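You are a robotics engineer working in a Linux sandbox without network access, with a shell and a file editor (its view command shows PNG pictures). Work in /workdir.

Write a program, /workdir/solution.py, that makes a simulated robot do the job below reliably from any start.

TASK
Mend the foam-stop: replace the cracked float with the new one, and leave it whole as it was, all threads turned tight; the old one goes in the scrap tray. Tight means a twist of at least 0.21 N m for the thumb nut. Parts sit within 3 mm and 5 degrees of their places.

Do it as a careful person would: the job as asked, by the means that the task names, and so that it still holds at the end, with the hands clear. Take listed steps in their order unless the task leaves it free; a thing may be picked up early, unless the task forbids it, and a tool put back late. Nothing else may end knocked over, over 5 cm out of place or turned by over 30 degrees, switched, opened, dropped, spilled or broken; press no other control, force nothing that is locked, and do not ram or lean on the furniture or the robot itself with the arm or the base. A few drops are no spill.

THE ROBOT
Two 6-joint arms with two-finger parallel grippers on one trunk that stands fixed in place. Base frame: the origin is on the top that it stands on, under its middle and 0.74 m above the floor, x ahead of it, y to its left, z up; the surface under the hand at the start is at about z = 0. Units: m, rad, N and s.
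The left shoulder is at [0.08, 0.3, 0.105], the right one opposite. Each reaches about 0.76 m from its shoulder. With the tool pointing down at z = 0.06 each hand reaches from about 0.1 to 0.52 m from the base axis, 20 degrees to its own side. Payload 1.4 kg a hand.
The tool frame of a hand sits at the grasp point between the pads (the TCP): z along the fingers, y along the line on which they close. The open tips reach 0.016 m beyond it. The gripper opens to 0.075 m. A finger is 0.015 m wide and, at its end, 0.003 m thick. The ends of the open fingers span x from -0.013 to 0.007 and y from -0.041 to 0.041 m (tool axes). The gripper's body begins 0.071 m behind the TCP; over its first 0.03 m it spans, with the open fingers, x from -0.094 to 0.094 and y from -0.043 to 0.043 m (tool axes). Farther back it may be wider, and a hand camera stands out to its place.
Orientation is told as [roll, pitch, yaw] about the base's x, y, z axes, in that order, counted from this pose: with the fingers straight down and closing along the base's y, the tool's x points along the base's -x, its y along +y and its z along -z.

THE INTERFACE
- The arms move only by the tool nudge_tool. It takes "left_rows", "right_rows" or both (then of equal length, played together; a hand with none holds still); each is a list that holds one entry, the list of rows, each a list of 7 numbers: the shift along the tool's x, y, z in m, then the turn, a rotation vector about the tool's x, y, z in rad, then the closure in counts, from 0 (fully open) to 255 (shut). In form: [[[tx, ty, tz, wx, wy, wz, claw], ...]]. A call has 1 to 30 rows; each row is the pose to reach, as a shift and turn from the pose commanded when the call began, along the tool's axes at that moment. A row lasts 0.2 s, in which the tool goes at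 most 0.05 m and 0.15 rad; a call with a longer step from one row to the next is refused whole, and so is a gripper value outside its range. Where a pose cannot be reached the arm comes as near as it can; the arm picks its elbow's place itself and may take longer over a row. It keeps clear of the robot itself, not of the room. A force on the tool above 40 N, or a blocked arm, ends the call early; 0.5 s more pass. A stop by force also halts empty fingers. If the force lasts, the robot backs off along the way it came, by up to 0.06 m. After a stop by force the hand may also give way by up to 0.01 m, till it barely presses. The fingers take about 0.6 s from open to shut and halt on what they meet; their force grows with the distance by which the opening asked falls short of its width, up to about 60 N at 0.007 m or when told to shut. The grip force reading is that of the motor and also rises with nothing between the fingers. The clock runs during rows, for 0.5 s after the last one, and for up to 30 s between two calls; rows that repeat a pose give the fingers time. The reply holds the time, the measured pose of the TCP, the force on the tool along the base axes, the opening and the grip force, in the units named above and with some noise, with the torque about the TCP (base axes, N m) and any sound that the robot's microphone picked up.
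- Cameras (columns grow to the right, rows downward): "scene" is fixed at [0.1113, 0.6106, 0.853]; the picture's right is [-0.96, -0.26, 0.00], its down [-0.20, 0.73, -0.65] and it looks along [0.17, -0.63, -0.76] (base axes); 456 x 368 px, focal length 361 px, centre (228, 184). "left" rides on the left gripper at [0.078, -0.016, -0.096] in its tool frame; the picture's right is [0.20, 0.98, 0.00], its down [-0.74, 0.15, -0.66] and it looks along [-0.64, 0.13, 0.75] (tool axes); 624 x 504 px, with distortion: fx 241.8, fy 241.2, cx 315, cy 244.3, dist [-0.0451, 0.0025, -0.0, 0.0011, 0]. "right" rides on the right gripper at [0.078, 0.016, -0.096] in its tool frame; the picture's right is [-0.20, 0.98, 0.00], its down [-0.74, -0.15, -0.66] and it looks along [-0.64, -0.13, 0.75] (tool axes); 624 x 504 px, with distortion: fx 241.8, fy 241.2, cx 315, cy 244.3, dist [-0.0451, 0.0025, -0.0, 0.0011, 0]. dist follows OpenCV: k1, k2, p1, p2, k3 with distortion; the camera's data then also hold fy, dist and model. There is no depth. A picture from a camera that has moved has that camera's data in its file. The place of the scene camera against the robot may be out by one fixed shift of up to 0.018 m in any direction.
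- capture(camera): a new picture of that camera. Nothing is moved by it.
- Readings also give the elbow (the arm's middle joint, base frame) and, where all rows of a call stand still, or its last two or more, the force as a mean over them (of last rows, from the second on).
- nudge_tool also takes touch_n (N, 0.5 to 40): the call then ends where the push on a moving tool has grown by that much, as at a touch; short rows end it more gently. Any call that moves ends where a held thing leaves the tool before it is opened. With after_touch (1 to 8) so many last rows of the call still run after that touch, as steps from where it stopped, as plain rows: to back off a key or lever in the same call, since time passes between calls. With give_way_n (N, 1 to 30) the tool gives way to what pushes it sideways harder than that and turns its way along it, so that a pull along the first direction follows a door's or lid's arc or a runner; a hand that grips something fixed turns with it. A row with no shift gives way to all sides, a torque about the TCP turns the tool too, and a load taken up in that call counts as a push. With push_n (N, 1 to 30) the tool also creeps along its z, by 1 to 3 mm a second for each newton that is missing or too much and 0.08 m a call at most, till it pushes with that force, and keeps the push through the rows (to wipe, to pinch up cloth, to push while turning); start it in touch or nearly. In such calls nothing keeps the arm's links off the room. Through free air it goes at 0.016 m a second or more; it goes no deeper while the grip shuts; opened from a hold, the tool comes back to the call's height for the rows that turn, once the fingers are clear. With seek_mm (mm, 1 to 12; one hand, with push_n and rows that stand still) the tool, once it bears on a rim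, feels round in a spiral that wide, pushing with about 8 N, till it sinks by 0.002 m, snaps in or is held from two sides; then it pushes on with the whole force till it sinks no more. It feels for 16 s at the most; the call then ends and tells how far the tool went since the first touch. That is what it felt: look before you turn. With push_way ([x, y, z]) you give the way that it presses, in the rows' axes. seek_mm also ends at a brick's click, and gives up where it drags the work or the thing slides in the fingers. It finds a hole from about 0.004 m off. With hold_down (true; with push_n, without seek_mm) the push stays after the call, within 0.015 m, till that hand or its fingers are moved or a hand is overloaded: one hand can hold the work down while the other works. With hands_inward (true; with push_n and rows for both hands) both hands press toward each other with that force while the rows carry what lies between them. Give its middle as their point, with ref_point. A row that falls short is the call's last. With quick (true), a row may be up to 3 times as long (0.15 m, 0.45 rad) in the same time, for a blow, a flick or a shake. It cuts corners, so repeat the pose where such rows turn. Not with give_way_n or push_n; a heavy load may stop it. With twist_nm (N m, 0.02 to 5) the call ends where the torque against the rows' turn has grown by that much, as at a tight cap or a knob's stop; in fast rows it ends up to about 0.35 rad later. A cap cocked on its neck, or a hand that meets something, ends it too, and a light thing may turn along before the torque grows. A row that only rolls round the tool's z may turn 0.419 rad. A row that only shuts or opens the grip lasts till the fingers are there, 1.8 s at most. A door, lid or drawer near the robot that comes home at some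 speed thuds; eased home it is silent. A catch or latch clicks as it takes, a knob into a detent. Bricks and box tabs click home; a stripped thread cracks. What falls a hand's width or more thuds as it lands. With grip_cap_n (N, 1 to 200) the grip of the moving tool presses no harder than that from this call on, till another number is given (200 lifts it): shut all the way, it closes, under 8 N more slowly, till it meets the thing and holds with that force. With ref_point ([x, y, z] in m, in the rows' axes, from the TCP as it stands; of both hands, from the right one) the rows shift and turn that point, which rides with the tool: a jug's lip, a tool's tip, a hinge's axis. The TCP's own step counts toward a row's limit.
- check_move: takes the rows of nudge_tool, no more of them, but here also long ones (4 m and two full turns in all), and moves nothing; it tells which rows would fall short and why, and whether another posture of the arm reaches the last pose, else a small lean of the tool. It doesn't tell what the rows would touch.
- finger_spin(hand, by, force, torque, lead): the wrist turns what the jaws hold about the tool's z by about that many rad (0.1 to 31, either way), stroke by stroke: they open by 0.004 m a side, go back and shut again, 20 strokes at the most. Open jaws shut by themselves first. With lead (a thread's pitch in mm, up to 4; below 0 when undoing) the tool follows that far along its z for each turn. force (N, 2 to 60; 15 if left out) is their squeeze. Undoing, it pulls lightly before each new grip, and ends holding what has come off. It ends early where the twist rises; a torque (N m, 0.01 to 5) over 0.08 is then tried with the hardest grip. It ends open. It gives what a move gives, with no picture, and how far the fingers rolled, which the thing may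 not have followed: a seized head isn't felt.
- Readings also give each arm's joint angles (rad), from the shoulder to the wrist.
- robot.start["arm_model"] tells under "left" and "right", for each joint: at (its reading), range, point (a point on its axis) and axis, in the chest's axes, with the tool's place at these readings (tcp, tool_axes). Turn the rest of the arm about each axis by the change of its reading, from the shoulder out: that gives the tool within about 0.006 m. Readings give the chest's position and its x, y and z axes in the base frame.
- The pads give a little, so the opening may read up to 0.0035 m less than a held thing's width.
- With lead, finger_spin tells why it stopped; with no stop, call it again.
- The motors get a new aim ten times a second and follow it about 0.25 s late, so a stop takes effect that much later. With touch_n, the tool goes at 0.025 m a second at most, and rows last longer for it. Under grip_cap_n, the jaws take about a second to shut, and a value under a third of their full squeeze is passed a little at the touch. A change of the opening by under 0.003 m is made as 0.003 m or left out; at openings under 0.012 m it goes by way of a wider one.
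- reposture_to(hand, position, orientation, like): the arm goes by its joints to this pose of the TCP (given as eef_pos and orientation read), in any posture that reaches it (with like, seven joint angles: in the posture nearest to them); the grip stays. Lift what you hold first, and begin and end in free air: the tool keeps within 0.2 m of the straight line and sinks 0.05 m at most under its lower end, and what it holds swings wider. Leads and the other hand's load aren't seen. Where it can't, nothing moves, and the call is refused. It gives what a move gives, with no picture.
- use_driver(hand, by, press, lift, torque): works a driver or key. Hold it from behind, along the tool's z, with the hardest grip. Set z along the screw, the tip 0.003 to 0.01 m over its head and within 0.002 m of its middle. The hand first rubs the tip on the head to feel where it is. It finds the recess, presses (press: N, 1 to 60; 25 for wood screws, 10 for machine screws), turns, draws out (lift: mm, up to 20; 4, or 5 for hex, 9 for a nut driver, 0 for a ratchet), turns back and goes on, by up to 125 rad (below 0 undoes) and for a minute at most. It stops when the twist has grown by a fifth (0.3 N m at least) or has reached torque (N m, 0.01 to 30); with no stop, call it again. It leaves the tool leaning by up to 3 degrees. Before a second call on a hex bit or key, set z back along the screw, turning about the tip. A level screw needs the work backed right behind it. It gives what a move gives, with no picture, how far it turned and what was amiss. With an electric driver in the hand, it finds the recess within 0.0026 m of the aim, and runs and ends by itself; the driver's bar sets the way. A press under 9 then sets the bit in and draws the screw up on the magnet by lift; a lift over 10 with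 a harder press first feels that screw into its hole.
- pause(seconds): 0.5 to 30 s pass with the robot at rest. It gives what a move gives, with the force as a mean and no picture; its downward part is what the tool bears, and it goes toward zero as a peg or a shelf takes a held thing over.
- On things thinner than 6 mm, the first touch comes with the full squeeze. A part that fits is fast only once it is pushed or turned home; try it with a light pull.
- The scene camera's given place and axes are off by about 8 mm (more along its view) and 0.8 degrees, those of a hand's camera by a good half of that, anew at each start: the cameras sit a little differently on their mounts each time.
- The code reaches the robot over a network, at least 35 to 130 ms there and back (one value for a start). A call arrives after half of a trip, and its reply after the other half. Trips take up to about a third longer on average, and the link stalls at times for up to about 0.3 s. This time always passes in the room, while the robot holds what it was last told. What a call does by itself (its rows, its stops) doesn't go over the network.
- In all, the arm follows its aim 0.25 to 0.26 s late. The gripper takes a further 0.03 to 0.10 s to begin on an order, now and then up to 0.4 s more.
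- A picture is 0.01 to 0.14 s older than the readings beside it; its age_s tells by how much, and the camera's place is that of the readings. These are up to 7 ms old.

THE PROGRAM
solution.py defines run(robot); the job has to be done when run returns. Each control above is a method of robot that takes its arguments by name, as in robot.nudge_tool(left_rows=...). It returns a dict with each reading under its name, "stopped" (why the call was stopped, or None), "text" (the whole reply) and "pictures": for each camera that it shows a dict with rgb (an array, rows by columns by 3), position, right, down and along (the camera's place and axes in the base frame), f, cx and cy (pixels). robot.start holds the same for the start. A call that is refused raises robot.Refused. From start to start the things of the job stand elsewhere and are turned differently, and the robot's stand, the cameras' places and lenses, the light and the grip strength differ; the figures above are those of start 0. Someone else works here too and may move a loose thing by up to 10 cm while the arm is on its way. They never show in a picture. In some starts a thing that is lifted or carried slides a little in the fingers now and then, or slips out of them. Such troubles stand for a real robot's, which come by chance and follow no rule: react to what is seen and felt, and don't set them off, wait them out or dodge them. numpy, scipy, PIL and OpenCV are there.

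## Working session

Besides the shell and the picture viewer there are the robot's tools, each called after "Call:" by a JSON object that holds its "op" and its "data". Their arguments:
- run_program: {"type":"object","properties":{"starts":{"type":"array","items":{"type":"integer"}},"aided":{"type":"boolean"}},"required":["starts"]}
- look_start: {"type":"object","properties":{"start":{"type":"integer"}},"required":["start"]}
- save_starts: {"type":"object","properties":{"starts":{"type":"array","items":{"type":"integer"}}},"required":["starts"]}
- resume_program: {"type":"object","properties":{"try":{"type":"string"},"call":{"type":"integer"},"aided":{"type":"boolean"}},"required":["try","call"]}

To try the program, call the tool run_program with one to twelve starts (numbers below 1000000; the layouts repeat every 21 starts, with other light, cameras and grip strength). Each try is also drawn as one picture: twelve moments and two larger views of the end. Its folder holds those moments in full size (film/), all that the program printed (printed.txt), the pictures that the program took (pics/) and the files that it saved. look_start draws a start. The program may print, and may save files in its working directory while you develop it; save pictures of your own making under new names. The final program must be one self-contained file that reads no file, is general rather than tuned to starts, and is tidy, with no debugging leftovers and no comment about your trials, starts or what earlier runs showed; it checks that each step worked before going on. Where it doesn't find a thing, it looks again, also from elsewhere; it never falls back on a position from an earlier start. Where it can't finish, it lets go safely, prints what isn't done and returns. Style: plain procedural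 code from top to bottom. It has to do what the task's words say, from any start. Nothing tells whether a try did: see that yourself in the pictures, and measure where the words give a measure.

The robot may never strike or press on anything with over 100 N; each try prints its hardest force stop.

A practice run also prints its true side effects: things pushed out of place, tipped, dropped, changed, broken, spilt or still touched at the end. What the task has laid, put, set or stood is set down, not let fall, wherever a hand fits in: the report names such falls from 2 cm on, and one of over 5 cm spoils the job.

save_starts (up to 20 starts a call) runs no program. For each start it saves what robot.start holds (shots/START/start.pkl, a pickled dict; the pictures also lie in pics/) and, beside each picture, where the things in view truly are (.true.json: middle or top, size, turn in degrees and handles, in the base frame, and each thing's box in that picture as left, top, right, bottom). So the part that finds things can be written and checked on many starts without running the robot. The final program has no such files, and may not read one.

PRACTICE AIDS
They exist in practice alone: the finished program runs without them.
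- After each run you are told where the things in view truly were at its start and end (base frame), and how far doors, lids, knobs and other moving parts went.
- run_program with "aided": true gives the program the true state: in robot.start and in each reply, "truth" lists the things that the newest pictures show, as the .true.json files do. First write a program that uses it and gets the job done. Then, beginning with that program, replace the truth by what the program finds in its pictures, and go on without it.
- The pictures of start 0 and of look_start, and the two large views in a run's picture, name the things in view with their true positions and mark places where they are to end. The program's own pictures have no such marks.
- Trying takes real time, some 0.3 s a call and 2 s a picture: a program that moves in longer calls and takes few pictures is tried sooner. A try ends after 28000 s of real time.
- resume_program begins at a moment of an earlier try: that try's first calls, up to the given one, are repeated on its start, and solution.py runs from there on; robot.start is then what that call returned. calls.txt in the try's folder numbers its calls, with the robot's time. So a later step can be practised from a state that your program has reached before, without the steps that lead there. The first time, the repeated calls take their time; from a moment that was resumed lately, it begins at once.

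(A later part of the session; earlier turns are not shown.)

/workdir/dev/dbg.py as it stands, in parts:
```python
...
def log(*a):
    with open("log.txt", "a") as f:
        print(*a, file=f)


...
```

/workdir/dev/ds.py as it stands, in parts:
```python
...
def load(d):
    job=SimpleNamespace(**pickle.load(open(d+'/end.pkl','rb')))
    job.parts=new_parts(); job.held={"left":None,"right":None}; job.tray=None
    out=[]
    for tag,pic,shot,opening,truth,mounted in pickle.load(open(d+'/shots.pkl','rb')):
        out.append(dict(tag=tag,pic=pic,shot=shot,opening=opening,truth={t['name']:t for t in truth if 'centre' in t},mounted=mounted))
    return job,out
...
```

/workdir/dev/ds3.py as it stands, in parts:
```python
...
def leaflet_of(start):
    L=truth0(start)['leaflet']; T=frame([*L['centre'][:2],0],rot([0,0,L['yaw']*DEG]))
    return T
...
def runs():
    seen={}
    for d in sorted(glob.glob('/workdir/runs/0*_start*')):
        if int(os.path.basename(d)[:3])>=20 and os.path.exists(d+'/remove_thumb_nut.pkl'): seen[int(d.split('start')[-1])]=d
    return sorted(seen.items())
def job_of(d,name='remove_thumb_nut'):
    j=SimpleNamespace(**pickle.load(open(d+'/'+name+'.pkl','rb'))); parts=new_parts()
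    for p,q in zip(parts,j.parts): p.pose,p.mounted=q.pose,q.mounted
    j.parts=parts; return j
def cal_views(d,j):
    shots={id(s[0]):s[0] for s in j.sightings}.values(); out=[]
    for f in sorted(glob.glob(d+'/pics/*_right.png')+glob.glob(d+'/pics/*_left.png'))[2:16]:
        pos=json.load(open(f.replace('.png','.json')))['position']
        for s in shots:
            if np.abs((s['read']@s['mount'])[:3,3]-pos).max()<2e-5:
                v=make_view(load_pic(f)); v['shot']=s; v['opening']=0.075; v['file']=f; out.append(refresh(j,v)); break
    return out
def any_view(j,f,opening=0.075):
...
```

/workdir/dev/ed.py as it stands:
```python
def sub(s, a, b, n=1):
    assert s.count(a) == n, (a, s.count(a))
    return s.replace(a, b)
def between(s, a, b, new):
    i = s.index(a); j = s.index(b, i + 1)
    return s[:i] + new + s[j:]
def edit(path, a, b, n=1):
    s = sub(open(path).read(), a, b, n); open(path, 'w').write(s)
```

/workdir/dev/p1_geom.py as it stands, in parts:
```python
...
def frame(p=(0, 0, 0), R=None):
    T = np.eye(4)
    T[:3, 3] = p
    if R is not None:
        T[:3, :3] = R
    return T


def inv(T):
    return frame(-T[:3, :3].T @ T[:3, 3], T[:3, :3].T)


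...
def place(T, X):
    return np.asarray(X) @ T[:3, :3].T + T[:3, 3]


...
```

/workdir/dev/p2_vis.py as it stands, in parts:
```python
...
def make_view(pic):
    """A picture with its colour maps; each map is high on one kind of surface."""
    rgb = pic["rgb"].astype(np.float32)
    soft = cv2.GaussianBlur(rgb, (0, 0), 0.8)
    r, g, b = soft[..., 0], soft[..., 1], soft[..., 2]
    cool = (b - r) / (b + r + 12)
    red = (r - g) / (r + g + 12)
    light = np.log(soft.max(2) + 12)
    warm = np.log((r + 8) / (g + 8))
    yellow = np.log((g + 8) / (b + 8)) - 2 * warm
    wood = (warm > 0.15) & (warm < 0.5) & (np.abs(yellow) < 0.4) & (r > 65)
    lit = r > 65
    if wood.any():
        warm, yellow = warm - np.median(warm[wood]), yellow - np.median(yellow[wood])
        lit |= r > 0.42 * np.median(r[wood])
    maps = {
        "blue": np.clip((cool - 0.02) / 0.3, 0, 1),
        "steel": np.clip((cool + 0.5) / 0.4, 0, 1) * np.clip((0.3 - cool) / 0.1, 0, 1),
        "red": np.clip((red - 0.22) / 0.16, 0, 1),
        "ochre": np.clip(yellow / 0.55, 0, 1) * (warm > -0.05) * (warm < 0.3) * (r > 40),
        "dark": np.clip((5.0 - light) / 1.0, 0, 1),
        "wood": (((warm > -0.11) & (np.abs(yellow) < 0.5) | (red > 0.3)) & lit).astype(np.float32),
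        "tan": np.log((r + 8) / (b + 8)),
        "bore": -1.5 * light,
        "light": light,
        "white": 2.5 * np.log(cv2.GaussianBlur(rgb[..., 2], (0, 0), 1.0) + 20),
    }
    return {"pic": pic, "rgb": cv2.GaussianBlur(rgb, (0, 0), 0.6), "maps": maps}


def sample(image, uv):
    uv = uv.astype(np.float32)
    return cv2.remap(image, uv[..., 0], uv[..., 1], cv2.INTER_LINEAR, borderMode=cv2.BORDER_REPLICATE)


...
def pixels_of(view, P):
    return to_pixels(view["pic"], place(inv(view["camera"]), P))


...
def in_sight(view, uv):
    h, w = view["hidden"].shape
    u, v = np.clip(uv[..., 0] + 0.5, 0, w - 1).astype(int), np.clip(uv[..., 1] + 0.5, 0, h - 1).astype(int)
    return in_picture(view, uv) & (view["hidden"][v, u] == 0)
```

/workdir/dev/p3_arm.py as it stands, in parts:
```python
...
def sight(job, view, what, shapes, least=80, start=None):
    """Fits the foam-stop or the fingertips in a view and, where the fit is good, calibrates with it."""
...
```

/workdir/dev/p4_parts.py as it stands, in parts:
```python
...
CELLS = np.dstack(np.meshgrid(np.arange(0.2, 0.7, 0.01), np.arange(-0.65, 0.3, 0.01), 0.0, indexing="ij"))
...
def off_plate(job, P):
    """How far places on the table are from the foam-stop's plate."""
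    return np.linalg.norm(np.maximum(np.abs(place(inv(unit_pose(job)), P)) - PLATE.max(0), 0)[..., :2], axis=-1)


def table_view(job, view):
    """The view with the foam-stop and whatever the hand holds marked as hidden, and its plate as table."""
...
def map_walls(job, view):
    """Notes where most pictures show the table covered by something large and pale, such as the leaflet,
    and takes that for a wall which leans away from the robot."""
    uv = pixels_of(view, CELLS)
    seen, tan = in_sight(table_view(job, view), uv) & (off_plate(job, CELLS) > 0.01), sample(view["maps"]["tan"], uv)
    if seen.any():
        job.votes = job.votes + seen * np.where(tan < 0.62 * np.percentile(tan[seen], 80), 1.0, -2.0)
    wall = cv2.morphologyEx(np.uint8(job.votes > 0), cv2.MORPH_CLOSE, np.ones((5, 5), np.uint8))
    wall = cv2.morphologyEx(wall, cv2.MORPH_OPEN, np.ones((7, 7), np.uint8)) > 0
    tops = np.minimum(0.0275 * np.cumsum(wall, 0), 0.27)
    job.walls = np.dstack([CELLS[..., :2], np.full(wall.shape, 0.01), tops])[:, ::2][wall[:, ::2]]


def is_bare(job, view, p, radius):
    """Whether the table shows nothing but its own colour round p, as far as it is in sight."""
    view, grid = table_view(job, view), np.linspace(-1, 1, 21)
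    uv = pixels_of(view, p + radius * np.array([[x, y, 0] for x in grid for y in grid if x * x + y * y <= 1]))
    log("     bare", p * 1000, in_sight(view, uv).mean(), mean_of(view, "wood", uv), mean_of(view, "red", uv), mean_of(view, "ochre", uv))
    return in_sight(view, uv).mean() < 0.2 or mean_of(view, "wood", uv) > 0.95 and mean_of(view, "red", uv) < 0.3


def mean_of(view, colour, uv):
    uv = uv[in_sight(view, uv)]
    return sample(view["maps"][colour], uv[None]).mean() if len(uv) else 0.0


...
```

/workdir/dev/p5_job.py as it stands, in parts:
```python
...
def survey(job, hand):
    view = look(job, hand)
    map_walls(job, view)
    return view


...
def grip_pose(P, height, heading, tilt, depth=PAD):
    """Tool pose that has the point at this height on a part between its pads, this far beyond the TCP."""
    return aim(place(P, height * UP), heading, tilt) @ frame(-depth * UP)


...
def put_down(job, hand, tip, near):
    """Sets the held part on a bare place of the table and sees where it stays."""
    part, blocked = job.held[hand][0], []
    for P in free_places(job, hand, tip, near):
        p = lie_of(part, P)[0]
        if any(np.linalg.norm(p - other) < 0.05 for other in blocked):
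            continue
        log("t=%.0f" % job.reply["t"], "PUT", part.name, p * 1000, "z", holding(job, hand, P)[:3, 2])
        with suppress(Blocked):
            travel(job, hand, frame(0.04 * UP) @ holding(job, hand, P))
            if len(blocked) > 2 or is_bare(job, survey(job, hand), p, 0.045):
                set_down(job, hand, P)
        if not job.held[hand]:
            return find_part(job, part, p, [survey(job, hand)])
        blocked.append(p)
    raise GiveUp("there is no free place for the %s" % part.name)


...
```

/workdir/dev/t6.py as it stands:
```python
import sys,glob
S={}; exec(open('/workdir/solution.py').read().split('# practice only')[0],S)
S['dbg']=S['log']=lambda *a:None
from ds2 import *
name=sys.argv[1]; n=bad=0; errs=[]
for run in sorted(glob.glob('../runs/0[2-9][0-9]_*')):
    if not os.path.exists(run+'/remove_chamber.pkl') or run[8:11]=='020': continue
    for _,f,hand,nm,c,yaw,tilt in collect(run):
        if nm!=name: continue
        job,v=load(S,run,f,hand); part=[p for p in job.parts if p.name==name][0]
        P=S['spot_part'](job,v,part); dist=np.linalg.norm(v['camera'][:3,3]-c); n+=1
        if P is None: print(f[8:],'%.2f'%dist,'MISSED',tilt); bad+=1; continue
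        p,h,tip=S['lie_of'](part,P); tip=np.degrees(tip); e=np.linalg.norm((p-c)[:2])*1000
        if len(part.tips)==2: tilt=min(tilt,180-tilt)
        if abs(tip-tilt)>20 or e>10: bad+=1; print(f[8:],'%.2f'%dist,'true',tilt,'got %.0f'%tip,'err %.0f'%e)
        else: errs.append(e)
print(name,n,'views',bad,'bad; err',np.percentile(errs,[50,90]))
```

```bash
cd /workdir/dev; cat ds.py; echo -----; cat ds2.py; echo ----; cat w6.py; echo ----; cat w5.py; echo; echo ----; cat build.py; diff -q old/v040/p4_parts.py p4_parts.py; diff -q old/v040/p5_job.py p5_job.py; diff -q old/v040/p2_vis.py p2_vis.py
```

```text
import pickle,glob,sys
sys.path.insert(0,'/workdir')
import solution as S
from solution import *
S.dbg=lambda *a:None
S.log=lambda *a:None
TN={"cover":"chamber cover","chamber":"clear chamber","old float":"cracked float","thumb nut":"thumb nut","new float":"new float"}
def load(d):
    job=SimpleNamespace(**pickle.load(open(d+'/end.pkl','rb')))
    job.parts=new_parts(); job.held={"left":None,"right":None}; job.tray=None
    out=[]
    for tag,pic,shot,opening,truth,mounted in pickle.load(open(d+'/shots.pkl','rb')):
        out.append(dict(tag=tag,pic=pic,shot=shot,opening=opening,truth={t['name']:t for t in truth if 'centre' in t},mounted=mounted))
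    return job,out
def view_of(job,s):
    v=make_view(s['pic']); v['shot']=s['shot']; v['opening']=s['opening']
    for p,m in zip(job.parts,s['mounted']): p.mounted=m
    return refresh(job,v)
RUNS=['/workdir/runs/016_start%d'%k for k in (0,1,3,4,7,9,10,12,14,16)]
-----
# data set of logged sightings: (run, picture, hand, part name, true centre, yaw, tilt)
import sys,glob,re,os,pickle,json
import numpy as np
from PIL import Image
def collect(run):
    f=run+'/ds2.pkl'
    if os.path.exists(f): return pickle.load(open(f,'rb'))
    L=open(run+'/log.txt').read().split('\n'); out=[]
    fs=sorted(glob.glob(run+'/pics/*right.png')+glob.glob(run+'/pics/*left.png'))
    th=np.array([np.array(Image.open(f).convert('RGB').resize((124,100)),float) for f in fs])
    for i,l in enumerate(L):
        m=re.match(r'  fit (\d+) (thumb nut|cover|chamber|old float|new float) ',l)
        if m and i+2<len(L) and 'TRUE' in L[i+2] and re.match(r'  (sighted|seen|found)',L[i+1]):
            t=re.match(r'.*(\[.*\]) yaw (\S+) tilt (\S+)',L[i+2])
            h=Image.open(run+'/d%03d_%s.jpg'%(int(m.group(1)),m.group(2).replace(' ','_')))
            d=np.abs(th-np.array(h.resize((124,100)),float)).mean((1,2,3))
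            p=fs[d.argmin()]
            out.append((run,p,'left' if 'left' in p else 'right',m.group(2),np.array(eval(t.group(1))),float(t.group(2)),float(t.group(3))))
    pickle.dump(out,open(f,'wb')); return out
def load(S,run,f,hand):
    job=S['SimpleNamespace'](**pickle.load(open(sorted(glob.glob(run+'/remove_chamber.pkl'))[0],'rb'))); job.views=[]
    job.held={'left':None,'right':None}
    for p in job.parts: p.pose=None
    new=S['new_parts']()
    for p,q in zip(new,job.parts): p.mounted=q.mounted
    job.parts=new
    pic=json.load(open(f[:-4]+'.json')); pic['rgb']=np.array(Image.open(f).convert('RGB'))
    old=[s[0] for s in job.sightings if s[0]['hand']==hand][-1]
    read=S['camera_pose'](pic)@S['inv'](old['mount'])
    q=np.array(job.model[hand]['at'])[S['JOINTS']]; q[0]=S['heading_to'](job,hand,read[:3,3])
    q,_=S['solve_joints'](job,hand,read,q); q,short=S['solve_joints'](job,hand,read,q)
    v=S['make_view'](pic); v['shot']=dict(hand=hand,read=read,mount=old['mount'],stance=S['posture'](job,hand,q)); v['opening']=0.06
    return job,S['refresh'](job,v)
----
from ds3 import *
D=pickle.load(open('/tmp/cells.pkl','rb'))
reg=(CELLS[...,0]<.5)&(CELLS[...,1]<0.1)&(CELLS[...,1]>-.55)
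F={'tan':lambda r,g,b:np.log((r+8)/(b+8)),'r-b':lambda r,g,b:r-b,'c500':lambda r,g,b:(r-b)/(r+500),'c200':lambda r,g,b:(r-b)/(r+200),'c80':lambda r,g,b:(r-b)/(r+80),
 'g-b':lambda r,g,b:g-b,'gb200':lambda r,g,b:(g-b)/(g+200),'gb80':lambda r,g,b:(g-b)/(g+80),'rg-b':lambda r,g,b:(r+g)/2-b,'rgb200':lambda r,g,b:((r+g)/2-b)/(r+200)}
for name,f in F.items():
  for pc in (80,90):
    lo=[];hi=[];lod=[];hid=[]
    for s,vs in D.items():
        W=[];B=[]
        for v in vs:
            x=f(*np.moveaxis(v['rgb'],-1,0)); ref=np.percentile(x[v['seen']],pc)
            W.append(np.c_[x[v['seen']&v['inn']]/ref]); B.append(np.c_[x[v['seen']&v['out']&reg]/ref])
        lo.append(np.percentile(np.concatenate(W),88)); hi.append(np.percentile(np.concatenate(B),10))
    print(name,pc,'leaf88',np.sort(lo)[[0,20,-3,-2,-1]].round(2),'wood10',np.sort(hi)[[0,1,2,20]].round(2))
----
from ds3 import *
D=pickle.load(open('/tmp/cells.pkl','rb')); ims=[]
reg=(CELLS[...,0]<.5)&(CELLS[...,1]<0.1)&(CELLS[...,1]>-.55)
for s in (1003,31,36,26,7,37,1004,0):
    im=np.full((380,380,3),255,np.uint8)
    for v in D[s]:
        if v['hand']!='right': continue
        for m,c in ((v['seen']&v['out']&reg,(0,120,220)),(v['seen']&v['inn'],(200,0,0))):
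            for r,g,b in v['rgb'][m][::2]:
                cv2.circle(im,(int(r*1.48),int(379-(np.log((r+8)/(b+8))+.2)*200)),0,c,-1)
    for t in (0,.5,1): cv2.line(im,(0,int(379-(t+.2)*200)),(380,int(379-(t+.2)*200)),(0,0,0),1)
    cv2.putText(im,str(s),(5,15),0,.5,(0,0,0)); im[:,0]=0; ims.append(im)
cv2.imwrite('/tmp/a.png',np.vstack([np.hstack(ims[:4]),np.hstack(ims[4:])]))

----
import sys,re
args=[a for a in sys.argv[1:] if a.endswith('.py')]; opts=[a for a in sys.argv[1:] if not a.endswith('.py')]
out=open('/workdir/dev/p1_geom.py').read()
for f in ['p2_vis.py','p3_arm.py']+[a for a in args if a!='inject.py']:
    s=open('/workdir/dev/'+f).read(); out+=s.split('# ---- cut\n')[-1]
if 'final' in opts:
    out=''.join(l for l in out.splitlines(True) if not re.match(r'\s*((log|dbg|state|tr|truth|keep|extra|failed)\(|FITS\.|result\["dbg"\])',l))
else:
    out+='\n\n'+open('/workdir/dev/dbg.py').read()
    if 'inject.py' in args: out+='\n'+'\n'.join(opts)+'\n'+open('/workdir/dev/inject.py').read()
open('/workdir/solution.py','w').write(out); compile(out,'solution.py','exec')
```

```bash
cd /workdir/dev; export OMP_NUM_THREADS=1; python3 build.py p4_parts.py p5_job.py; mkdir -p /tmp/base; time (for p in "thumb nut" cover chamber "old float" "new float"; do timeout 250 python3 t1.py "$p" > "/tmp/base/t1_$p.txt" 2>&1; cat "/tmp/base/t1_$p.txt" | tail -5; done)
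```

```text
thumb nut {('near', 'ok'): 49, ('out', 'none'): 105, ('out', 'ok'): 38, ('near', 'tip'): 1, ('out', 'tip'): 1} time 2.0841078758239746
near err [ 4.6   8.39 11.67] share [0.72 0.79 0.89]
out err [ 5.74  9.84 16.73] share [0.6  0.84 0.97]
cover {('near', 'ok'): 50, ('out', 'none'): 105, ('out', 'ok'): 34, ('out', 'FALSE'): 1, ('out', 'miss'): 4} time 0.36356496810913086
near err [3.64 6.63 8.78] share [0.71 0.83 0.95]
out err [ 4.08  7.31 12.59] share [0.68 0.78 0.97]
chamber {('out', 'none'): 119, ('near', 'ok'): 20, ('out', 'ok'): 19, ('near', 'miss'): 10, ('out', 'miss'): 6} time 2.6905994415283203
near err [1.45 3.25 3.52] share [0.53 0.63 0.88]
out err [ 2.99  8.56 28.07] share [0.68 0.72 0.84]
old float {('near', 'ok'): 30, ('out', 'ok'): 63, ('out', 'none'): 79, ('out', 'miss'): 2, ('near', 'miss'): 2} time 0.5633835792541504
near err [2.2  4.05 4.95] share [0.58 0.63 0.83]
out err [ 3.5   9.54 12.57] share [0.57 0.64 0.76]
new float {('near', 'ok'): 21, ('out', 'ok'): 42, ('out', 'none'): 96, ('out', 'miss'): 6, ('near', 'miss'): 5} time 0.18529486656188965
near err [3.41 7.28 8.19] share [0.7  0.79 0.91]
out err [ 3.18  8.82 23.84] share [0.54 0.74 0.9 ]
real	4m24.526s
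user	7m45.960s
sys	0m9.569s
```

```bash
cd /workdir/dev; export OMP_NUM_THREADS=1; cp ../solution.py /tmp/base/solution.py; time ( (for p in "thumb nut" "old float" "new float"; do timeout 500 python3 t6.py "$p" > "/tmp/base/t6_$p.txt" 2>&1; done) & (for p in cover chamber; do timeout 500 python3 t6.py "$p" > "/tmp/base/t6_$p.txt" 2>&1; done); wait ); tail -n 30 /tmp/base/t6_*
```

```text
==> /tmp/base/t6_chamber.txt <==
022_start6/pics/226_right.png 0.17 MISSED 90.0
024_start12/pics/230_right.png 0.28 true 90.0 got 90 err 609
024_start14/pics/209_right.png 0.26 MISSED 0.0
024_start5/pics/161_right.png 0.17 MISSED 0.0
024_start8/pics/232_right.png 0.15 MISSED 0.0
030_start17/pics/187_left.png 0.38 MISSED 0.0
030_start17/pics/198_left.png 0.45 MISSED 0.0
030_start17/pics/208_left.png 0.47 MISSED 0.0
030_start18/pics/162_right.png 0.17 MISSED 0.0
030_start18/pics/282_right.png 0.18 MISSED 0.0
030_start22/pics/232_right.png 0.16 true 0.0 got 0 err 315
030_start24/pics/179_left.png 0.30 MISSED 0.0
030_start24/pics/186_right.png 0.33 true 0.0 got 90 err 533
030_start24/pics/197_left.png 0.38 MISSED 0.0
030_start24/pics/208_left.png 0.47 MISSED 0.0
030_start24/pics/215_left.png 0.49 MISSED 0.0
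030_start24/pics/221_left.png 0.47 MISSED 0.0
032_start19/pics/155_right.png 0.17 true 0.0 got 0 err 498
032_start19/pics/250_right.png 0.18 MISSED 0.0
032_start25/pics/256_right.png 0.18 MISSED 0.0
032_start28/pics/259_right.png 0.15 true 90.0 got 0 err 180
034_start30/pics/255_right.png 0.15 MISSED 180.0
034_start33/pics/187_right.png 0.29 true 90.0 got 90 err 606
034_start33/pics/198_left.png 0.53 true 90.0 got 90 err 14
034_start33/pics/205_left.png 0.58 true 90.0 got 90 err 127
034_start33/pics/207_left.png 0.47 MISSED 90.0
034_start35/pics/163_right.png 0.16 MISSED 0.0
034_start36/pics/297_right.png 0.15 MISSED 0.0
042_start1006/pics/202_right.png 0.19 MISSED 0.0
chamber 148 views 34 bad; err [2.69 5.05]

==> /tmp/base/t6_cover.txt <==
030_start22/pics/289_right.png 0.16 true 90.0 got 90 err 11
030_start22/pics/306_right.png 0.18 true 90.0 got 90 err 13
032_start19/pics/270_right.png 0.19 true 0.0 got 0 err 11
cover 112 views 3 bad; err [3.6  7.29]

==> /tmp/base/t6_new float.txt <==
021_start4/pics/021_right.png 0.33 MISSED 0.0
022_start5/pics/022_right.png 0.29 MISSED 0.0
022_start7/pics/048_right.png 0.32 MISSED 0.0
022_start7/pics/241_right.png 0.32 MISSED 0.0
022_start7/pics/256_left.png 0.69 MISSED 0.0
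022_start7/pics/287_right.png 0.32 MISSED 0.0
022_start7/pics/302_left.png 0.69 MISSED 0.0
022_start7/pics/332_right.png 0.32 MISSED 0.0
022_start7/pics/347_left.png 0.69 MISSED 0.0
022_start7/pics/376_right.png 0.32 MISSED 0.0
022_start7/pics/385_left.png 0.72 MISSED 0.0
022_start7/pics/400_left.png 0.69 MISSED 0.0
032_start19/pics/019_right.png 0.38 true 0.0 got 90 err 4
new float 149 views 13 bad; err [2.72 5.36]

==> /tmp/base/t6_old float.txt <==
old float 13 views 0 bad; err [4.58 6.58]

==> /tmp/base/t6_thumb nut.txt <==
022_start3/pics/281_left.png 0.47 true 90.0 got 52 err 6
022_start3/pics/373_right.png 0.27 MISSED 90.0
022_start6/pics/116_right.png 0.38 true 90.0 got 52 err 7
022_start6/pics/328_right.png 0.16 true 90.0 got 52 err 4
022_start6/pics/342_right.png 0.16 MISSED 90.0
024_start10/pics/133_right.png 0.32 MISSED 90.0
024_start10/pics/307_right.png 0.15 MISSED 90.0
024_start10/pics/321_right.png 0.15 MISSED 90.0
024_start10/pics/351_right.png 0.15 MISSED 0.0
024_start10/pics/372_right.png 0.15 MISSED 180.0
024_start10/pics/416_right.png 0.15 MISSED 0.0
024_start5/pics/306_right.png 0.31 true 90.0 got 90 err 11
030_start22/pics/131_right.png 0.17 true 0.0 got 0 err 11
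030_start22/pics/346_right.png 0.17 true 0.0 got 0 err 12
034_start32/pics/145_right.png 0.35 MISSED 90.0
034_start32/pics/147_right.png 0.31 true 90.0 got 180 err 7
thumb nut 140 views 16 bad; err [4.44 6.4 ]
real	3m39.159s
user	5m50.493s
sys	0m6.538s
```

View /tmp/chamber.png

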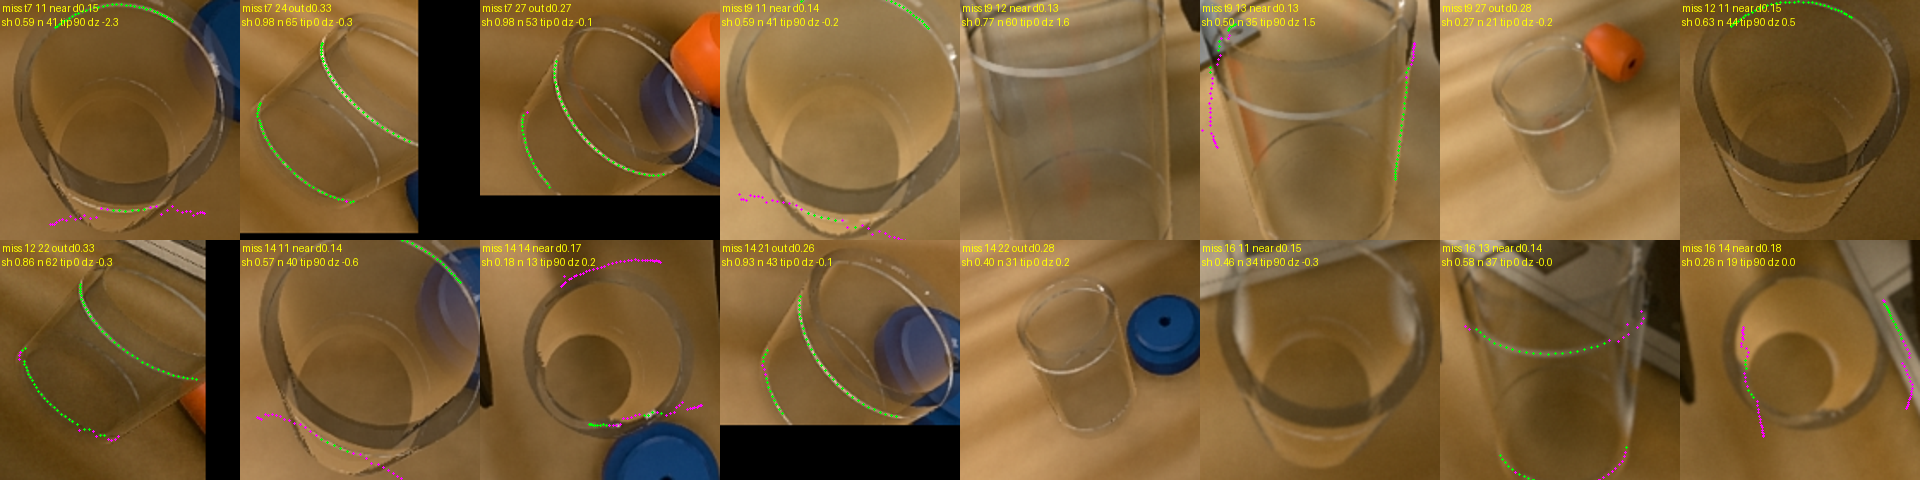

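```bash
cd /workdir/dev; export OMP_NUM_THREADS=1; cat > w9.py <<'E'
from ds3 import *
out=pickle.load(open('/tmp/bare.pkl','rb')); R=[]
for start,d,f,p,name,vals in out:
    if vals[0]<0.2: continue
    j=job_of(d); v=any_view(j,f,{'thumb nut':.031,'cover':.055,'chamber':.052}.get(name,.032))
    part=next(q for q in j.parts if q.name==name)
    # held part: hide around the fingers
    G=inv(grip_pose(frame(),part.grips[0],0,part.tilt)); j.held={'left':None,'right':None}; j.held[v['shot']['hand']]=(part,G,G)
    tv=table_view(j,v); grid=np.linspace(-1,1,21)
    uv=pixels_of(tv,p+0.045*np.array([[x,y,0] for x in grid for y in grid if x*x+y*y<=1])); uv=uv[in_sight(tv,uv)]
    if len(uv)<40: continue
    soft=cv2.GaussianBlur(v['pic']['rgb'].astype(np.float32),(0,0),0.8); r,g,b=soft[...,0],soft[...,1],soft[...,2]
    warm=np.log((r+8)/(g+8)); yellow=np.log((g+8)/(b+8))-2*warm
    wood=(warm>0.15)&(warm<0.5)&(np.abs(yellow)<0.4)&(r>65); yellow=yellow-np.median(yellow[wood]); warm=warm-np.median(warm[wood])
    brown=(r-b)/(r+200); ref=np.percentile(brown[wood],90); brown/=ref
    S=lambda m:sample(m.astype(np.float32),uv[None])[0]
    R.append((f[14:],name,vals[1],S(tv['maps']['wood']).mean(),ref,np.percentile(S(brown),[1,5]),np.percentile(S(yellow),[3,97]),np.percentile(S(warm),3)))
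pickle.dump(R,open('/tmp/bare2.pkl','wb'))
R.sort(key=lambda r:r[5][1])
print(len(R),'ref',np.percentile([r[4] for r in R],[0,5,50,95,100]))
for r in R[:32]: print('%-38s %-9s logged %.2f now %.2f ref %.2f'%r[:5],r[5].round(2),r[6].round(2),round(r[7],2))
print('yellow range',min(r[6][0] for r in R),max(r[6][1] for r in R))
E
timeout 550 python3 w9.py
```

```text
155 ref [0.23053594 0.24380501 0.27722842 0.30994018 0.32988521]
034_start37/pics/158_right.png         chamber   logged 1.00 now 1.00 ref 0.27 [0.19 0.21] [-0.    0.06] -0.16
020_start16/pics/1057_right.png        chamber   logged 1.00 now 0.52 ref 0.27 [0.4  0.42] [-0.01  0.39] -0.03
022_start3/pics/336_left.png           thumb nut logged 0.96 now 0.95 ref 0.26 [0.4  0.44] [-0.07  0.01] -0.11
022_start6/pics/336_right.png          thumb nut logged 1.00 now 1.00 ref 0.23 [0.48 0.49] [-0.08  0.01] -0.08
042_start1003/pics/155_right.png       cover     logged 0.94 now 0.94 ref 0.31 [0.52 0.54] [-0.06  0.53] -0.09
024_start10/pics/316_right.png         thumb nut logged 1.00 now 1.00 ref 0.24 [0.52 0.56] [-0.05  0.02] -0.08
032_start29/pics/134_right.png         cover     logged 1.00 now 1.00 ref 0.28 [0.56 0.58] [-0.02  0.08] -0.1
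034_start36/pics/238_right.png         chamber   logged 0.97 now 0.96 ref 0.29 [0.45 0.64] [0.   0.46] -0.11
024_start8/pics/139_right.png          cover     logged 0.99 now 1.00 ref 0.27 [0.65 0.66] [-0.03  0.09] -0.06
034_start31/pics/131_right.png         cover     logged 1.00 now 1.00 ref 0.29 [0.64 0.68] [-0.06  0.11] -0.06
042_start1006/pics/132_right.png       cover     logged 1.00 now 1.00 ref 0.25 [0.67 0.69] [-0.02  0.06] -0.05
034_start32/pics/159_right.png         cover     logged 1.00 now 1.00 ref 0.29 [0.67 0.69] [-0.02  0.13] -0.04
024_start8/pics/227_right.png          chamber   logged 1.00 now 1.00 ref 0.27 [0.67 0.7 ] [-0.02  0.17] -0.03
021_start11/pics/150_right.png         cover     logged 1.00 now 1.00 ref 0.25 [0.68 0.7 ] [-0.03  0.14] -0.04
032_start29/pics/118_right.png         thumb nut logged 1.00 now 1.00 ref 0.28 [0.66 0.71] [-0.03  0.04] -0.05
020_start11/pics/316_right.png         cover     logged 1.00 now 1.00 ref 0.23 [0.68 0.72] [-0.06  0.14] -0.05
042_start1003/pics/160_right.png       cover     logged 0.89 now 0.89 ref 0.30 [0.55 0.72] [-0.03  0.64] -0.09
032_start19/pics/333_right.png         cover     logged 1.00 now 1.00 ref 0.28 [0.71 0.72] [-0.06  0.15] -0.03
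020_start11/pics/298_right.png         thumb nut logged 1.00 now 1.00 ref 0.24 [0.7  0.73] [-0.01  0.14] -0.05
034_start31/pics/115_right.png         thumb nut logged 1.00 now 1.00 ref 0.27 [0.68 0.73] [-0.05  0.06] -0.06
034_start37/pics/139_right.png         cover     logged 1.00 now 1.00 ref 0.28 [0.69 0.73] [-0.05  0.34] -0.03
021_start4/pics/137_right.png          cover     logged 1.00 now 1.00 ref 0.30 [0.72 0.74] [-0.02  0.19] -0.03
032_start27/pics/135_right.png         cover     logged 1.00 now 1.00 ref 0.30 [0.72 0.74] [-0.04  0.03] -0.05
034_start30/pics/249_right.png         chamber   logged 1.00 now 1.00 ref 0.31 [0.73 0.75] [-0.06  0.09] -0.02
024_start9/pics/139_right.png          cover     logged 1.00 now 1.00 ref 0.26 [0.73 0.75] [-0.02  0.12] -0.03
022_start6/pics/360_right.png          thumb nut logged 1.00 now 1.00 ref 0.25 [0.73 0.75] [-0.02  0.27] -0.03
024_start12/pics/131_right.png         cover     logged 1.00 now 1.00 ref 0.27 [0.73 0.75] [-0.02  0.26] -0.03
020_start2/pics/290_right.png          thumb nut logged 1.00 now 1.00 ref 0.30 [0.74 0.76] [-0.    0.25] -0.02
034_start31/pics/148_right.png         chamber   logged 1.00 now 1.00 ref 0.26 [0.75 0.76] [-0.07  0.05] -0.04
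032_start19/pics/133_right.png         cover     logged 1.00 now 1.00 ref 0.28 [0.74 0.76] [-0.05  0.09] -0.03
030_start24/pics/140_right.png         cover     logged 0.98 now 0.98 ref 0.27 [0.27 0.76] [-0.02  0.18] -0.04
020_start2/pics/306_right.png          cover     logged 1.00 now 1.00 ref 0.30 [0.7  0.76] [0.01 0.28] -0.02
yellow range -0.08232947088778018 0.6501096272468568
```

```bash
cd /workdir/dev; python3 - <<'E'
import pickle,numpy as np
out=pickle.load(open('/tmp/bare.pkl','rb'))
a=np.array([o[5] for o in out]); print(a.shape); print('sight',np.percentile(a[:,0],[0,5,50]),'red',np.sort(a[:,2])[-12:].round(2),'ochre',np.sort(a[:,3])[-12:].round(2))
for o in sorted(out,key=lambda o:-o[5][2])[:6]: print(o[2][14:],o[4],np.round(o[5],2))
E
cat w3.py; cat w4.py
```

```text
(167, 4)
sight [0.         0.23194888 0.66134185] red [0. 0. 0. 0. 0. 0. 0. 0. 0. 0. 0. 0.] ochre [0.28 0.28 0.29 0.29 0.3  0.33 0.39 0.4  0.4  0.46 0.5  0.5 ]
042_start1003/pics/160_right.png cover [0.77 0.89 0.   0.4 ]
020_start0/pics/279_right.png thumb nut [0.71 1.   0.   0.12]
020_start0/pics/295_right.png cover [0.64 1.   0.   0.08]
020_start0/pics/311_right.png chamber [0.49 1.   0.   0.04]
020_start11/pics/298_right.png thumb nut [0.67 1.   0.   0.1 ]
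020_start11/pics/316_right.png cover [0.57 1.   0.   0.08]
from ds3 import *
for start,d in runs():
    j=job_of(d); L=leaflet_of(start); W=[];B=[]
    for v in cal_views(d,j):
        uv=pixels_of(v,CELLS); seen=in_sight(table_view(j,v),uv)&(off_plate(j,CELLS)>0.01); tan=sample(v['maps']['tan'],uv)
        m=paint(v['pic'],inv(v['camera'])@L,LEAF,np.zeros_like(v['hidden']))
        inn=sample(cv2.erode(m,np.ones((15,15),np.uint8)).astype(np.float32),uv)>.5
        out=sample(cv2.dilate(m,np.ones((15,15),np.uint8)).astype(np.float32),uv)<.5
        ref=np.percentile(tan[seen],80)
        W.append(np.c_[tan[seen&inn],0*tan[seen&inn]+ref]); B.append(np.c_[tan[seen&out&(CELLS[...,0]<.5)&(CELLS[...,1]<0.1)&(CELLS[...,1]>-.55)],0*tan[seen&out&(CELLS[...,0]<.5)&(CELLS[...,1]<0.1)&(CELLS[...,1]>-.55)]+ref])
    W=np.concatenate(W);B=np.concatenate(B)
    print(start,'n',len(W),len(B),'ref %.2f'%np.median(B[:,1]),'leaf',np.percentile(W[:,0],[25,50,75,90]).round(2),'wood',np.percentile(B[:,0],[3,10,50,90]).round(2),'ratio %.2f %.2f'%(np.percentile(W[:,0]/W[:,1],75),np.percentile(B[:,0]/B[:,1],10)),'diff %.2f %.2f'%(np.percentile(W[:,1]-W[:,0],25),np.percentile(B[:,1]-B[:,0],90)))
from ds3 import *
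D={}
for start,d in runs():
    j=job_of(d); L=leaflet_of(start); out=[]
    for v in cal_views(d,j):
        uv=pixels_of(v,CELLS); seen=in_sight(table_view(j,v),uv)&(off_plate(j,CELLS)>0.01)
        rgb=sample(cv2.GaussianBlur(v['pic']['rgb'].astype(np.float32),(0,0),0.8),uv)
        m=paint(v['pic'],inv(v['camera'])@L,LEAF,np.zeros_like(v['hidden']))
        inn=sample(cv2.erode(m,np.ones((15,15),np.uint8)).astype(np.float32),uv)>.5
        o=sample(cv2.dilate(m,np.ones((15,15),np.uint8)).astype(np.float32),uv)<.5
        out.append(dict(hand=v['shot']['hand'],rgb=rgb,seen=seen,inn=inn,out=o))
    D[start]=out
pickle.dump(D,open('/tmp/cells.pkl','wb'))
```

```bash
cd /workdir/dev; python3 - <<'E'
from ed import *
edit('p2_vis.py','''        "wood": (((warm > -0.11) & (np.abs(yellow) < 0.5) | (red > 0.3)) & lit).astype(np.float32),
''','''        "wood": ((warm > -0.11) & lit).astype(np.float32),
        "brown": (r - b) / (r + 200),
''')
edit('p4_parts.py','''    seen, tan = in_sight(table_view(job, view), uv) & (off_plate(job, CELLS) > 0.01), sample(view["maps"]["tan"], uv)
    if seen.any():
        job.votes = job.votes + seen * np.where(tan < 0.62 * np.percentile(tan[seen], 80), 1.0, -2.0)
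''','''    seen = in_sight(table_view(job, view), uv) & (off_plate(job, CELLS) > 0.01)
    brown = sample(view["maps"]["brown"], uv)
    if seen.any():
        job.votes = job.votes + seen * np.where(brown < 0.7 * np.percentile(brown[seen], 90), 1.0, -2.0)
''')
edit('p4_parts.py','''def is_bare(job, view, p, radius):
    """Whether the table shows nothing but its own colour round p, as far as it is in sight."""
''','''def bareness(job, view, p, radius):
    """The share of the table round p that shows nothing but its own colour, as far as it is in sight."""
''')
edit('p4_parts.py','''    return in_sight(view, uv).mean() < 0.2 or mean_of(view, "wood", uv) > 0.95 and mean_of(view, "red", uv) < 0.3
''','''    return 1.0 if in_sight(view, uv).mean() < 0.2 else mean_of(view, "wood", uv) - mean_of(view, "red", uv)
''')
edit('p5_job.py','''            if len(blocked) > 2 or is_bare(job, survey(job, hand), p, 0.045):
''','''            if bareness(job, survey(job, hand), p, 0.045) > 0.95 - 0.03 * len(blocked):
''')
E
cat w2.py; cat w1.py
```

```text
from ds import *
ims=[]
for d in RUNS:
    j,shots=load(d); j.votes=np.zeros(CELLS.shape[:2]); L=None; j.walls=[]
    for s in shots:
        L=s['truth'].get('leaflet',L)
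        if s['tag']=='out': map_walls(j,view_of(j,s))
    im=np.zeros(j.votes.shape+(3,),np.uint8); im[j.votes>0]=(90,90,200); im[j.votes<0]=(150,190,150)
    for x,y,r,t in j.walls: im[int(round((x-CELLS[0,0,0])*100)),int(round((y-CELLS[0,0,1])*100))]=(int(t*900),0,0)
    im=cv2.resize(im,None,fx=4,fy=4,interpolation=cv2.INTER_NEAREST)
    c=np.array(L['centre']); a=L['yaw']*DEG; sz=L['size']
    P=c[:2]+np.array([[sx*sz[0]/2,sy*sz[1]/2] for sx,sy in ((1,1),(1,-1),(-1,-1),(-1,1))])@np.array([[np.cos(a),np.sin(a)],[-np.sin(a),np.cos(a)]])
    cv2.polylines(im,[np.int32((P-CELLS[0,0,:2])[:,::-1]*400+2)],True,(0,255,255),1)
    ims.append(np.pad(im[::-1,::-1],((0,6),(0,6),(0,0)),constant_values=255))
print(sz)
while len(ims)%4: ims.append(0*ims[0])
cv2.imwrite('/tmp/all.png',np.vstack([np.hstack(ims[k:k+4]) for k in range(0,len(ims),4)]))
import sys; sys.path.insert(0,'/workdir')
from solution import *
ims=[]
for f in sys.argv[1:]:
    j=SimpleNamespace(**pickle.load(open('/workdir/runs/'+f+'.pkl','rb')))
    im=np.zeros(j.seen.shape+(3,),np.uint8); im[j.seen]=(90,90,200); im[j.bare]=(150,190,150)
    for x,y,r,t in j.walls: im[int(round((x-CELLS[0,0,0])*100)),int(round((y-CELLS[0,0,1])*100))]=(int(t*900),0,0)
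    im=cv2.resize(im[::-1,::-1],None,fx=5,fy=5,interpolation=cv2.INTER_NEAREST); ims.append(np.pad(im,((0,6),(0,6),(0,0)),constant_values=255))
while len(ims)%3: ims.append(0*ims[0])
cv2.imwrite('/tmp/all.png',np.vstack([np.hstack(ims[k:k+3]) for k in range(0,len(ims),3)]))
```

```bash
cd /workdir/dev; export OMP_NUM_THREADS=1; cat > w10.py <<'E'
from ds3 import *
import multiprocessing as mp
def one(a):
    start,d=a
    j=job_of(d); L=leaflet_of(start); j.votes=np.zeros(CELLS.shape[:2]); j.held={'left':None,'right':None}
    for v in cal_views(d,j): map_walls(j,v)
    im=np.zeros(j.votes.shape+(3,),np.uint8); im[j.votes>0]=(90,90,200); im[j.votes<0]=(150,190,150)
    for x,y,r,t in j.walls: im[int(round((x-CELLS[0,0,0])*100)),int(round((y-CELLS[0,0,1])*100))]=(int(t*900),0,0)
    im=cv2.resize(im,None,fx=3,fy=3,interpolation=cv2.INTER_NEAREST)
    P=place(L,np.array([[sx*.21,sy*.0965,0] for sx,sy in ((1,1),(1,-1),(-1,-1),(-1,1))]))[:,:2]
    cv2.polylines(im,[np.int32((P-CELLS[0,0,:2])[:,::-1]*300+2)],True,(0,255,255),1)
    im=np.ascontiguousarray(np.pad(im[::-1,::-1],((0,4),(0,4),(0,0)),constant_values=255)); cv2.putText(im,str(start),(3,145),0,.5,(255,255,255))
    return im
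with mp.Pool(2) as p: ims=p.map(one,runs())
while len(ims)%6: ims.append(0*ims[0])
cv2.imwrite('/tmp/all.png',np.vstack([np.hstack(ims[k:k+6]) for k in range(0,len(ims),6)]))
E
timeout 550 python3 w10.py
```

```text
(no output)
```

View /tmp/all.png

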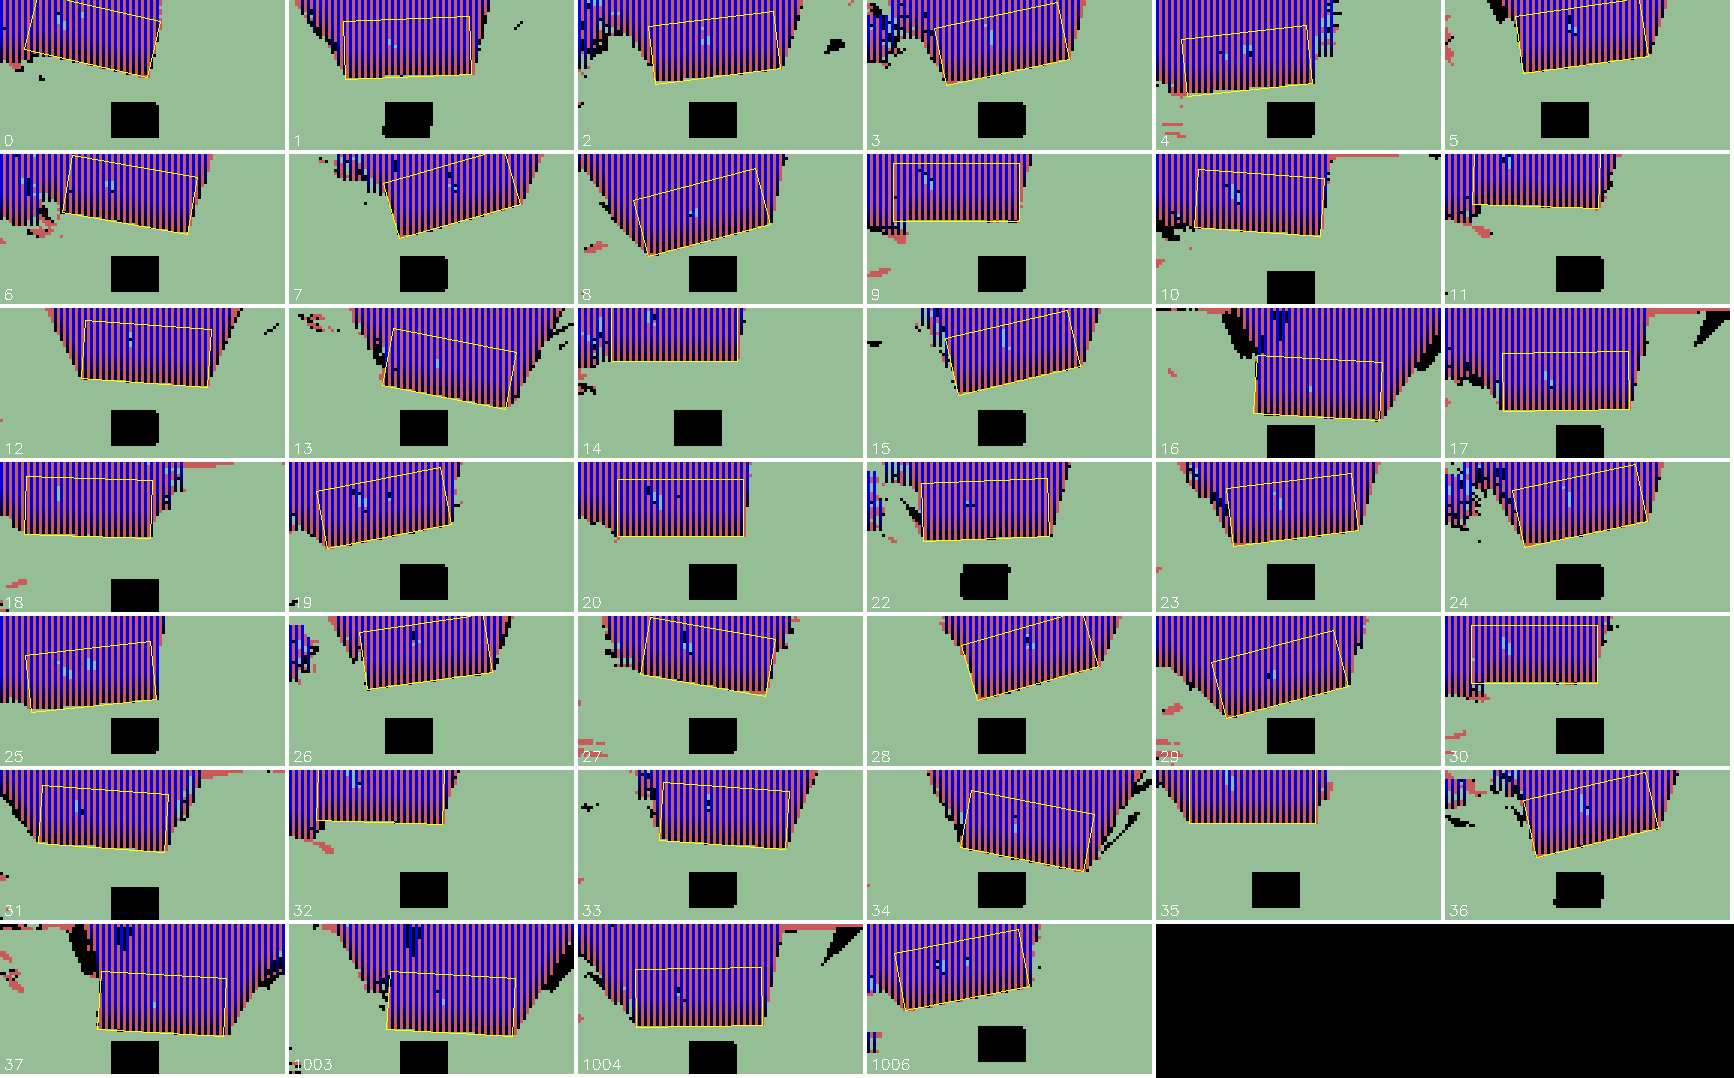

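```bash
cd /workdir/dev; export OMP_NUM_THREADS=1; python3 build.py p4_parts.py p5_job.py; mkdir -p /tmp/new; (for p in "thumb nut" cover chamber "old float" "new float"; do timeout 250 python3 t1.py "$p" > "/tmp/new/t1_$p.txt" 2>&1; done);  ( (for p in "thumb nut" "old float" "new float"; do timeout 500 python3 t6.py "$p" > "/tmp/new/t6_$p.txt" 2>&1; done) & (for p in cover chamber; do timeout 500 python3 t6.py "$p" > "/tmp/new/t6_$p.txt" 2>&1; done); wait ); diff -r /tmp/base /tmp/new
```

```text
Only in /tmp/base: solution.py
diff -r /tmp/base/t1_chamber.txt /tmp/new/t1_chamber.txt
1c1
< chamber {('out', 'none'): 119, ('near', 'ok'): 20, ('out', 'ok'): 19, ('near', 'miss'): 10, ('out', 'miss'): 6} time 2.6905994415283203
---
> chamber {('out', 'none'): 119, ('near', 'ok'): 20, ('out', 'ok'): 19, ('near', 'miss'): 10, ('out', 'miss'): 6} time 2.208463191986084
diff -r /tmp/base/t1_cover.txt /tmp/new/t1_cover.txt
1c1
< cover {('near', 'ok'): 50, ('out', 'none'): 105, ('out', 'ok'): 34, ('out', 'FALSE'): 1, ('out', 'miss'): 4} time 0.36356496810913086
---
> cover {('near', 'ok'): 50, ('out', 'none'): 105, ('out', 'ok'): 34, ('out', 'FALSE'): 1, ('out', 'miss'): 4} time 0.42275094985961914
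diff -r "/tmp/base/t1_new float.txt" "/tmp/new/t1_new float.txt"
1c1
< new float {('near', 'ok'): 21, ('out', 'ok'): 42, ('out', 'none'): 96, ('out', 'miss'): 6, ('near', 'miss'): 5} time 0.18529486656188965
---
> new float {('near', 'ok'): 21, ('out', 'ok'): 42, ('out', 'none'): 96, ('out', 'miss'): 6, ('near', 'miss'): 5} time 0.17104744911193848
diff -r "/tmp/base/t1_old float.txt" "/tmp/new/t1_old float.txt"
1c1
< old float {('near', 'ok'): 30, ('out', 'ok'): 63, ('out', 'none'): 79, ('out', 'miss'): 2, ('near', 'miss'): 2} time 0.5633835792541504
---
> old float {('near', 'ok'): 30, ('out', 'ok'): 63, ('out', 'none'): 79, ('out', 'miss'): 2, ('near', 'miss'): 2} time 0.5561647415161133
diff -r "/tmp/base/t1_thumb nut.txt" "/tmp/new/t1_thumb nut.txt"
1c1
< thumb nut {('near', 'ok'): 49, ('out', 'none'): 105, ('out', 'ok'): 38, ('near', 'tip'): 1, ('out', 'tip'): 1} time 2.0841078758239746
---
> thumb nut {('near', 'ok'): 49, ('out', 'none'): 105, ('out', 'ok'): 38, ('near', 'tip'): 1, ('out', 'tip'): 1} time 2.574025869369507
```

```bash
cd /workdir/dev; export OMP_NUM_THREADS=1; timeout 550 python3 w9.py >/dev/null; python3 - <<'E'
import pickle
R=pickle.load(open('/tmp/bare2.pkl','rb'))
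for r in sorted(R,key=lambda r:r[3])[:14]: print('%-38s %-9s logged %.2f now %.2f'%r[:4])
print('logged lowest')
for r in sorted(R,key=lambda r:r[2])[:10]: print('%-38s %-9s logged %.2f now %.2f'%r[:4])
E
python3 lint.py
```

```text
020_start16/pics/1057_right.png        chamber   logged 1.00 now 0.52
022_start3/pics/336_left.png           thumb nut logged 0.96 now 0.95
042_start1003/pics/160_right.png       cover     logged 0.89 now 0.96
034_start36/pics/238_right.png         chamber   logged 0.97 now 0.96
042_start1003/pics/155_right.png       cover     logged 0.94 now 0.98
024_start7/pics/168_right.png          cover     logged 0.98 now 0.98
024_start13/pics/236_right.png         cover     logged 0.92 now 0.98
030_start24/pics/140_right.png         cover     logged 0.98 now 0.98
024_start13/pics/251_right.png         cover     logged 0.83 now 0.99
032_start29/pics/134_right.png         cover     logged 1.00 now 1.00
024_start13/pics/246_right.png         cover     logged 0.94 now 1.00
024_start8/pics/139_right.png          cover     logged 0.99 now 1.00
020_start0/pics/279_right.png          thumb nut logged 1.00 now 1.00
020_start0/pics/295_right.png          cover     logged 1.00 now 1.00
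logged lowest
024_start13/pics/251_right.png         cover     logged 0.83 now 0.99
034_start36/pics/288_right.png         chamber   logged 0.88 now 1.00
042_start1003/pics/160_right.png       cover     logged 0.89 now 0.96
034_start37/pics/136_right.png         cover     logged 0.91 now 1.00
024_start13/pics/236_right.png         cover     logged 0.92 now 0.98
042_start1003/pics/138_right.png       cover     logged 0.93 now 1.00
024_start13/pics/246_right.png         cover     logged 0.94 now 1.00
042_start1003/pics/155_right.png       cover     logged 0.94 now 0.98
034_start36/pics/281_right.png         chamber   logged 0.94 now 1.00
022_start3/pics/336_left.png           thumb nut logged 0.96 now 0.95
twice look
unused top revive
shadows restore {'path'}
undefined failed traceback
undefined look plain_look
undefined look WATCH
shadows revive {'path'}
805 138 log("     bare", p * 1000, in_sight(view, uv).mean(), mean_of(view, "wood", uv), mean_of(view, "red", uv), mean_of(view, "ochre", uv))
1221 128 log(hand, 'unit', unit_pose(job)[:3, 3] * 1000, 'dq', job.fix[SLOT[hand]][:6] / DEG, 'cam', job.fix[SLOT[hand]][6:9] * 1000)
1252 134 log("  sighted", part.name, p * 1000, np.array(lie_of(part, P)[1:]) / DEG, "%.2f" % np.linalg.norm(view["camera"][:3, 3] - p))
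1446 143 log("t=%.0f" % job.reply["t"], "GRIP", taker, part.name, "cost %.1f" % choice[0], "z", T[:3, 2], "at", T[:3, 3] * 1000, "after", after)
1891 158 log("t=%.0f" % r["t"], note, hand, T[:3, 3] * 1000, "tilt %.1f" % (np.arccos(-T[2, 2]) / DEG), "y_z %.1f" % (T[2, 1] / DEG), "open", r[hand + "_opening"],
1913 126 truth(job, {"cover": "chamber cover", "chamber": "clear chamber", "old float": "cracked float"}.get(part.name, part.name))
```

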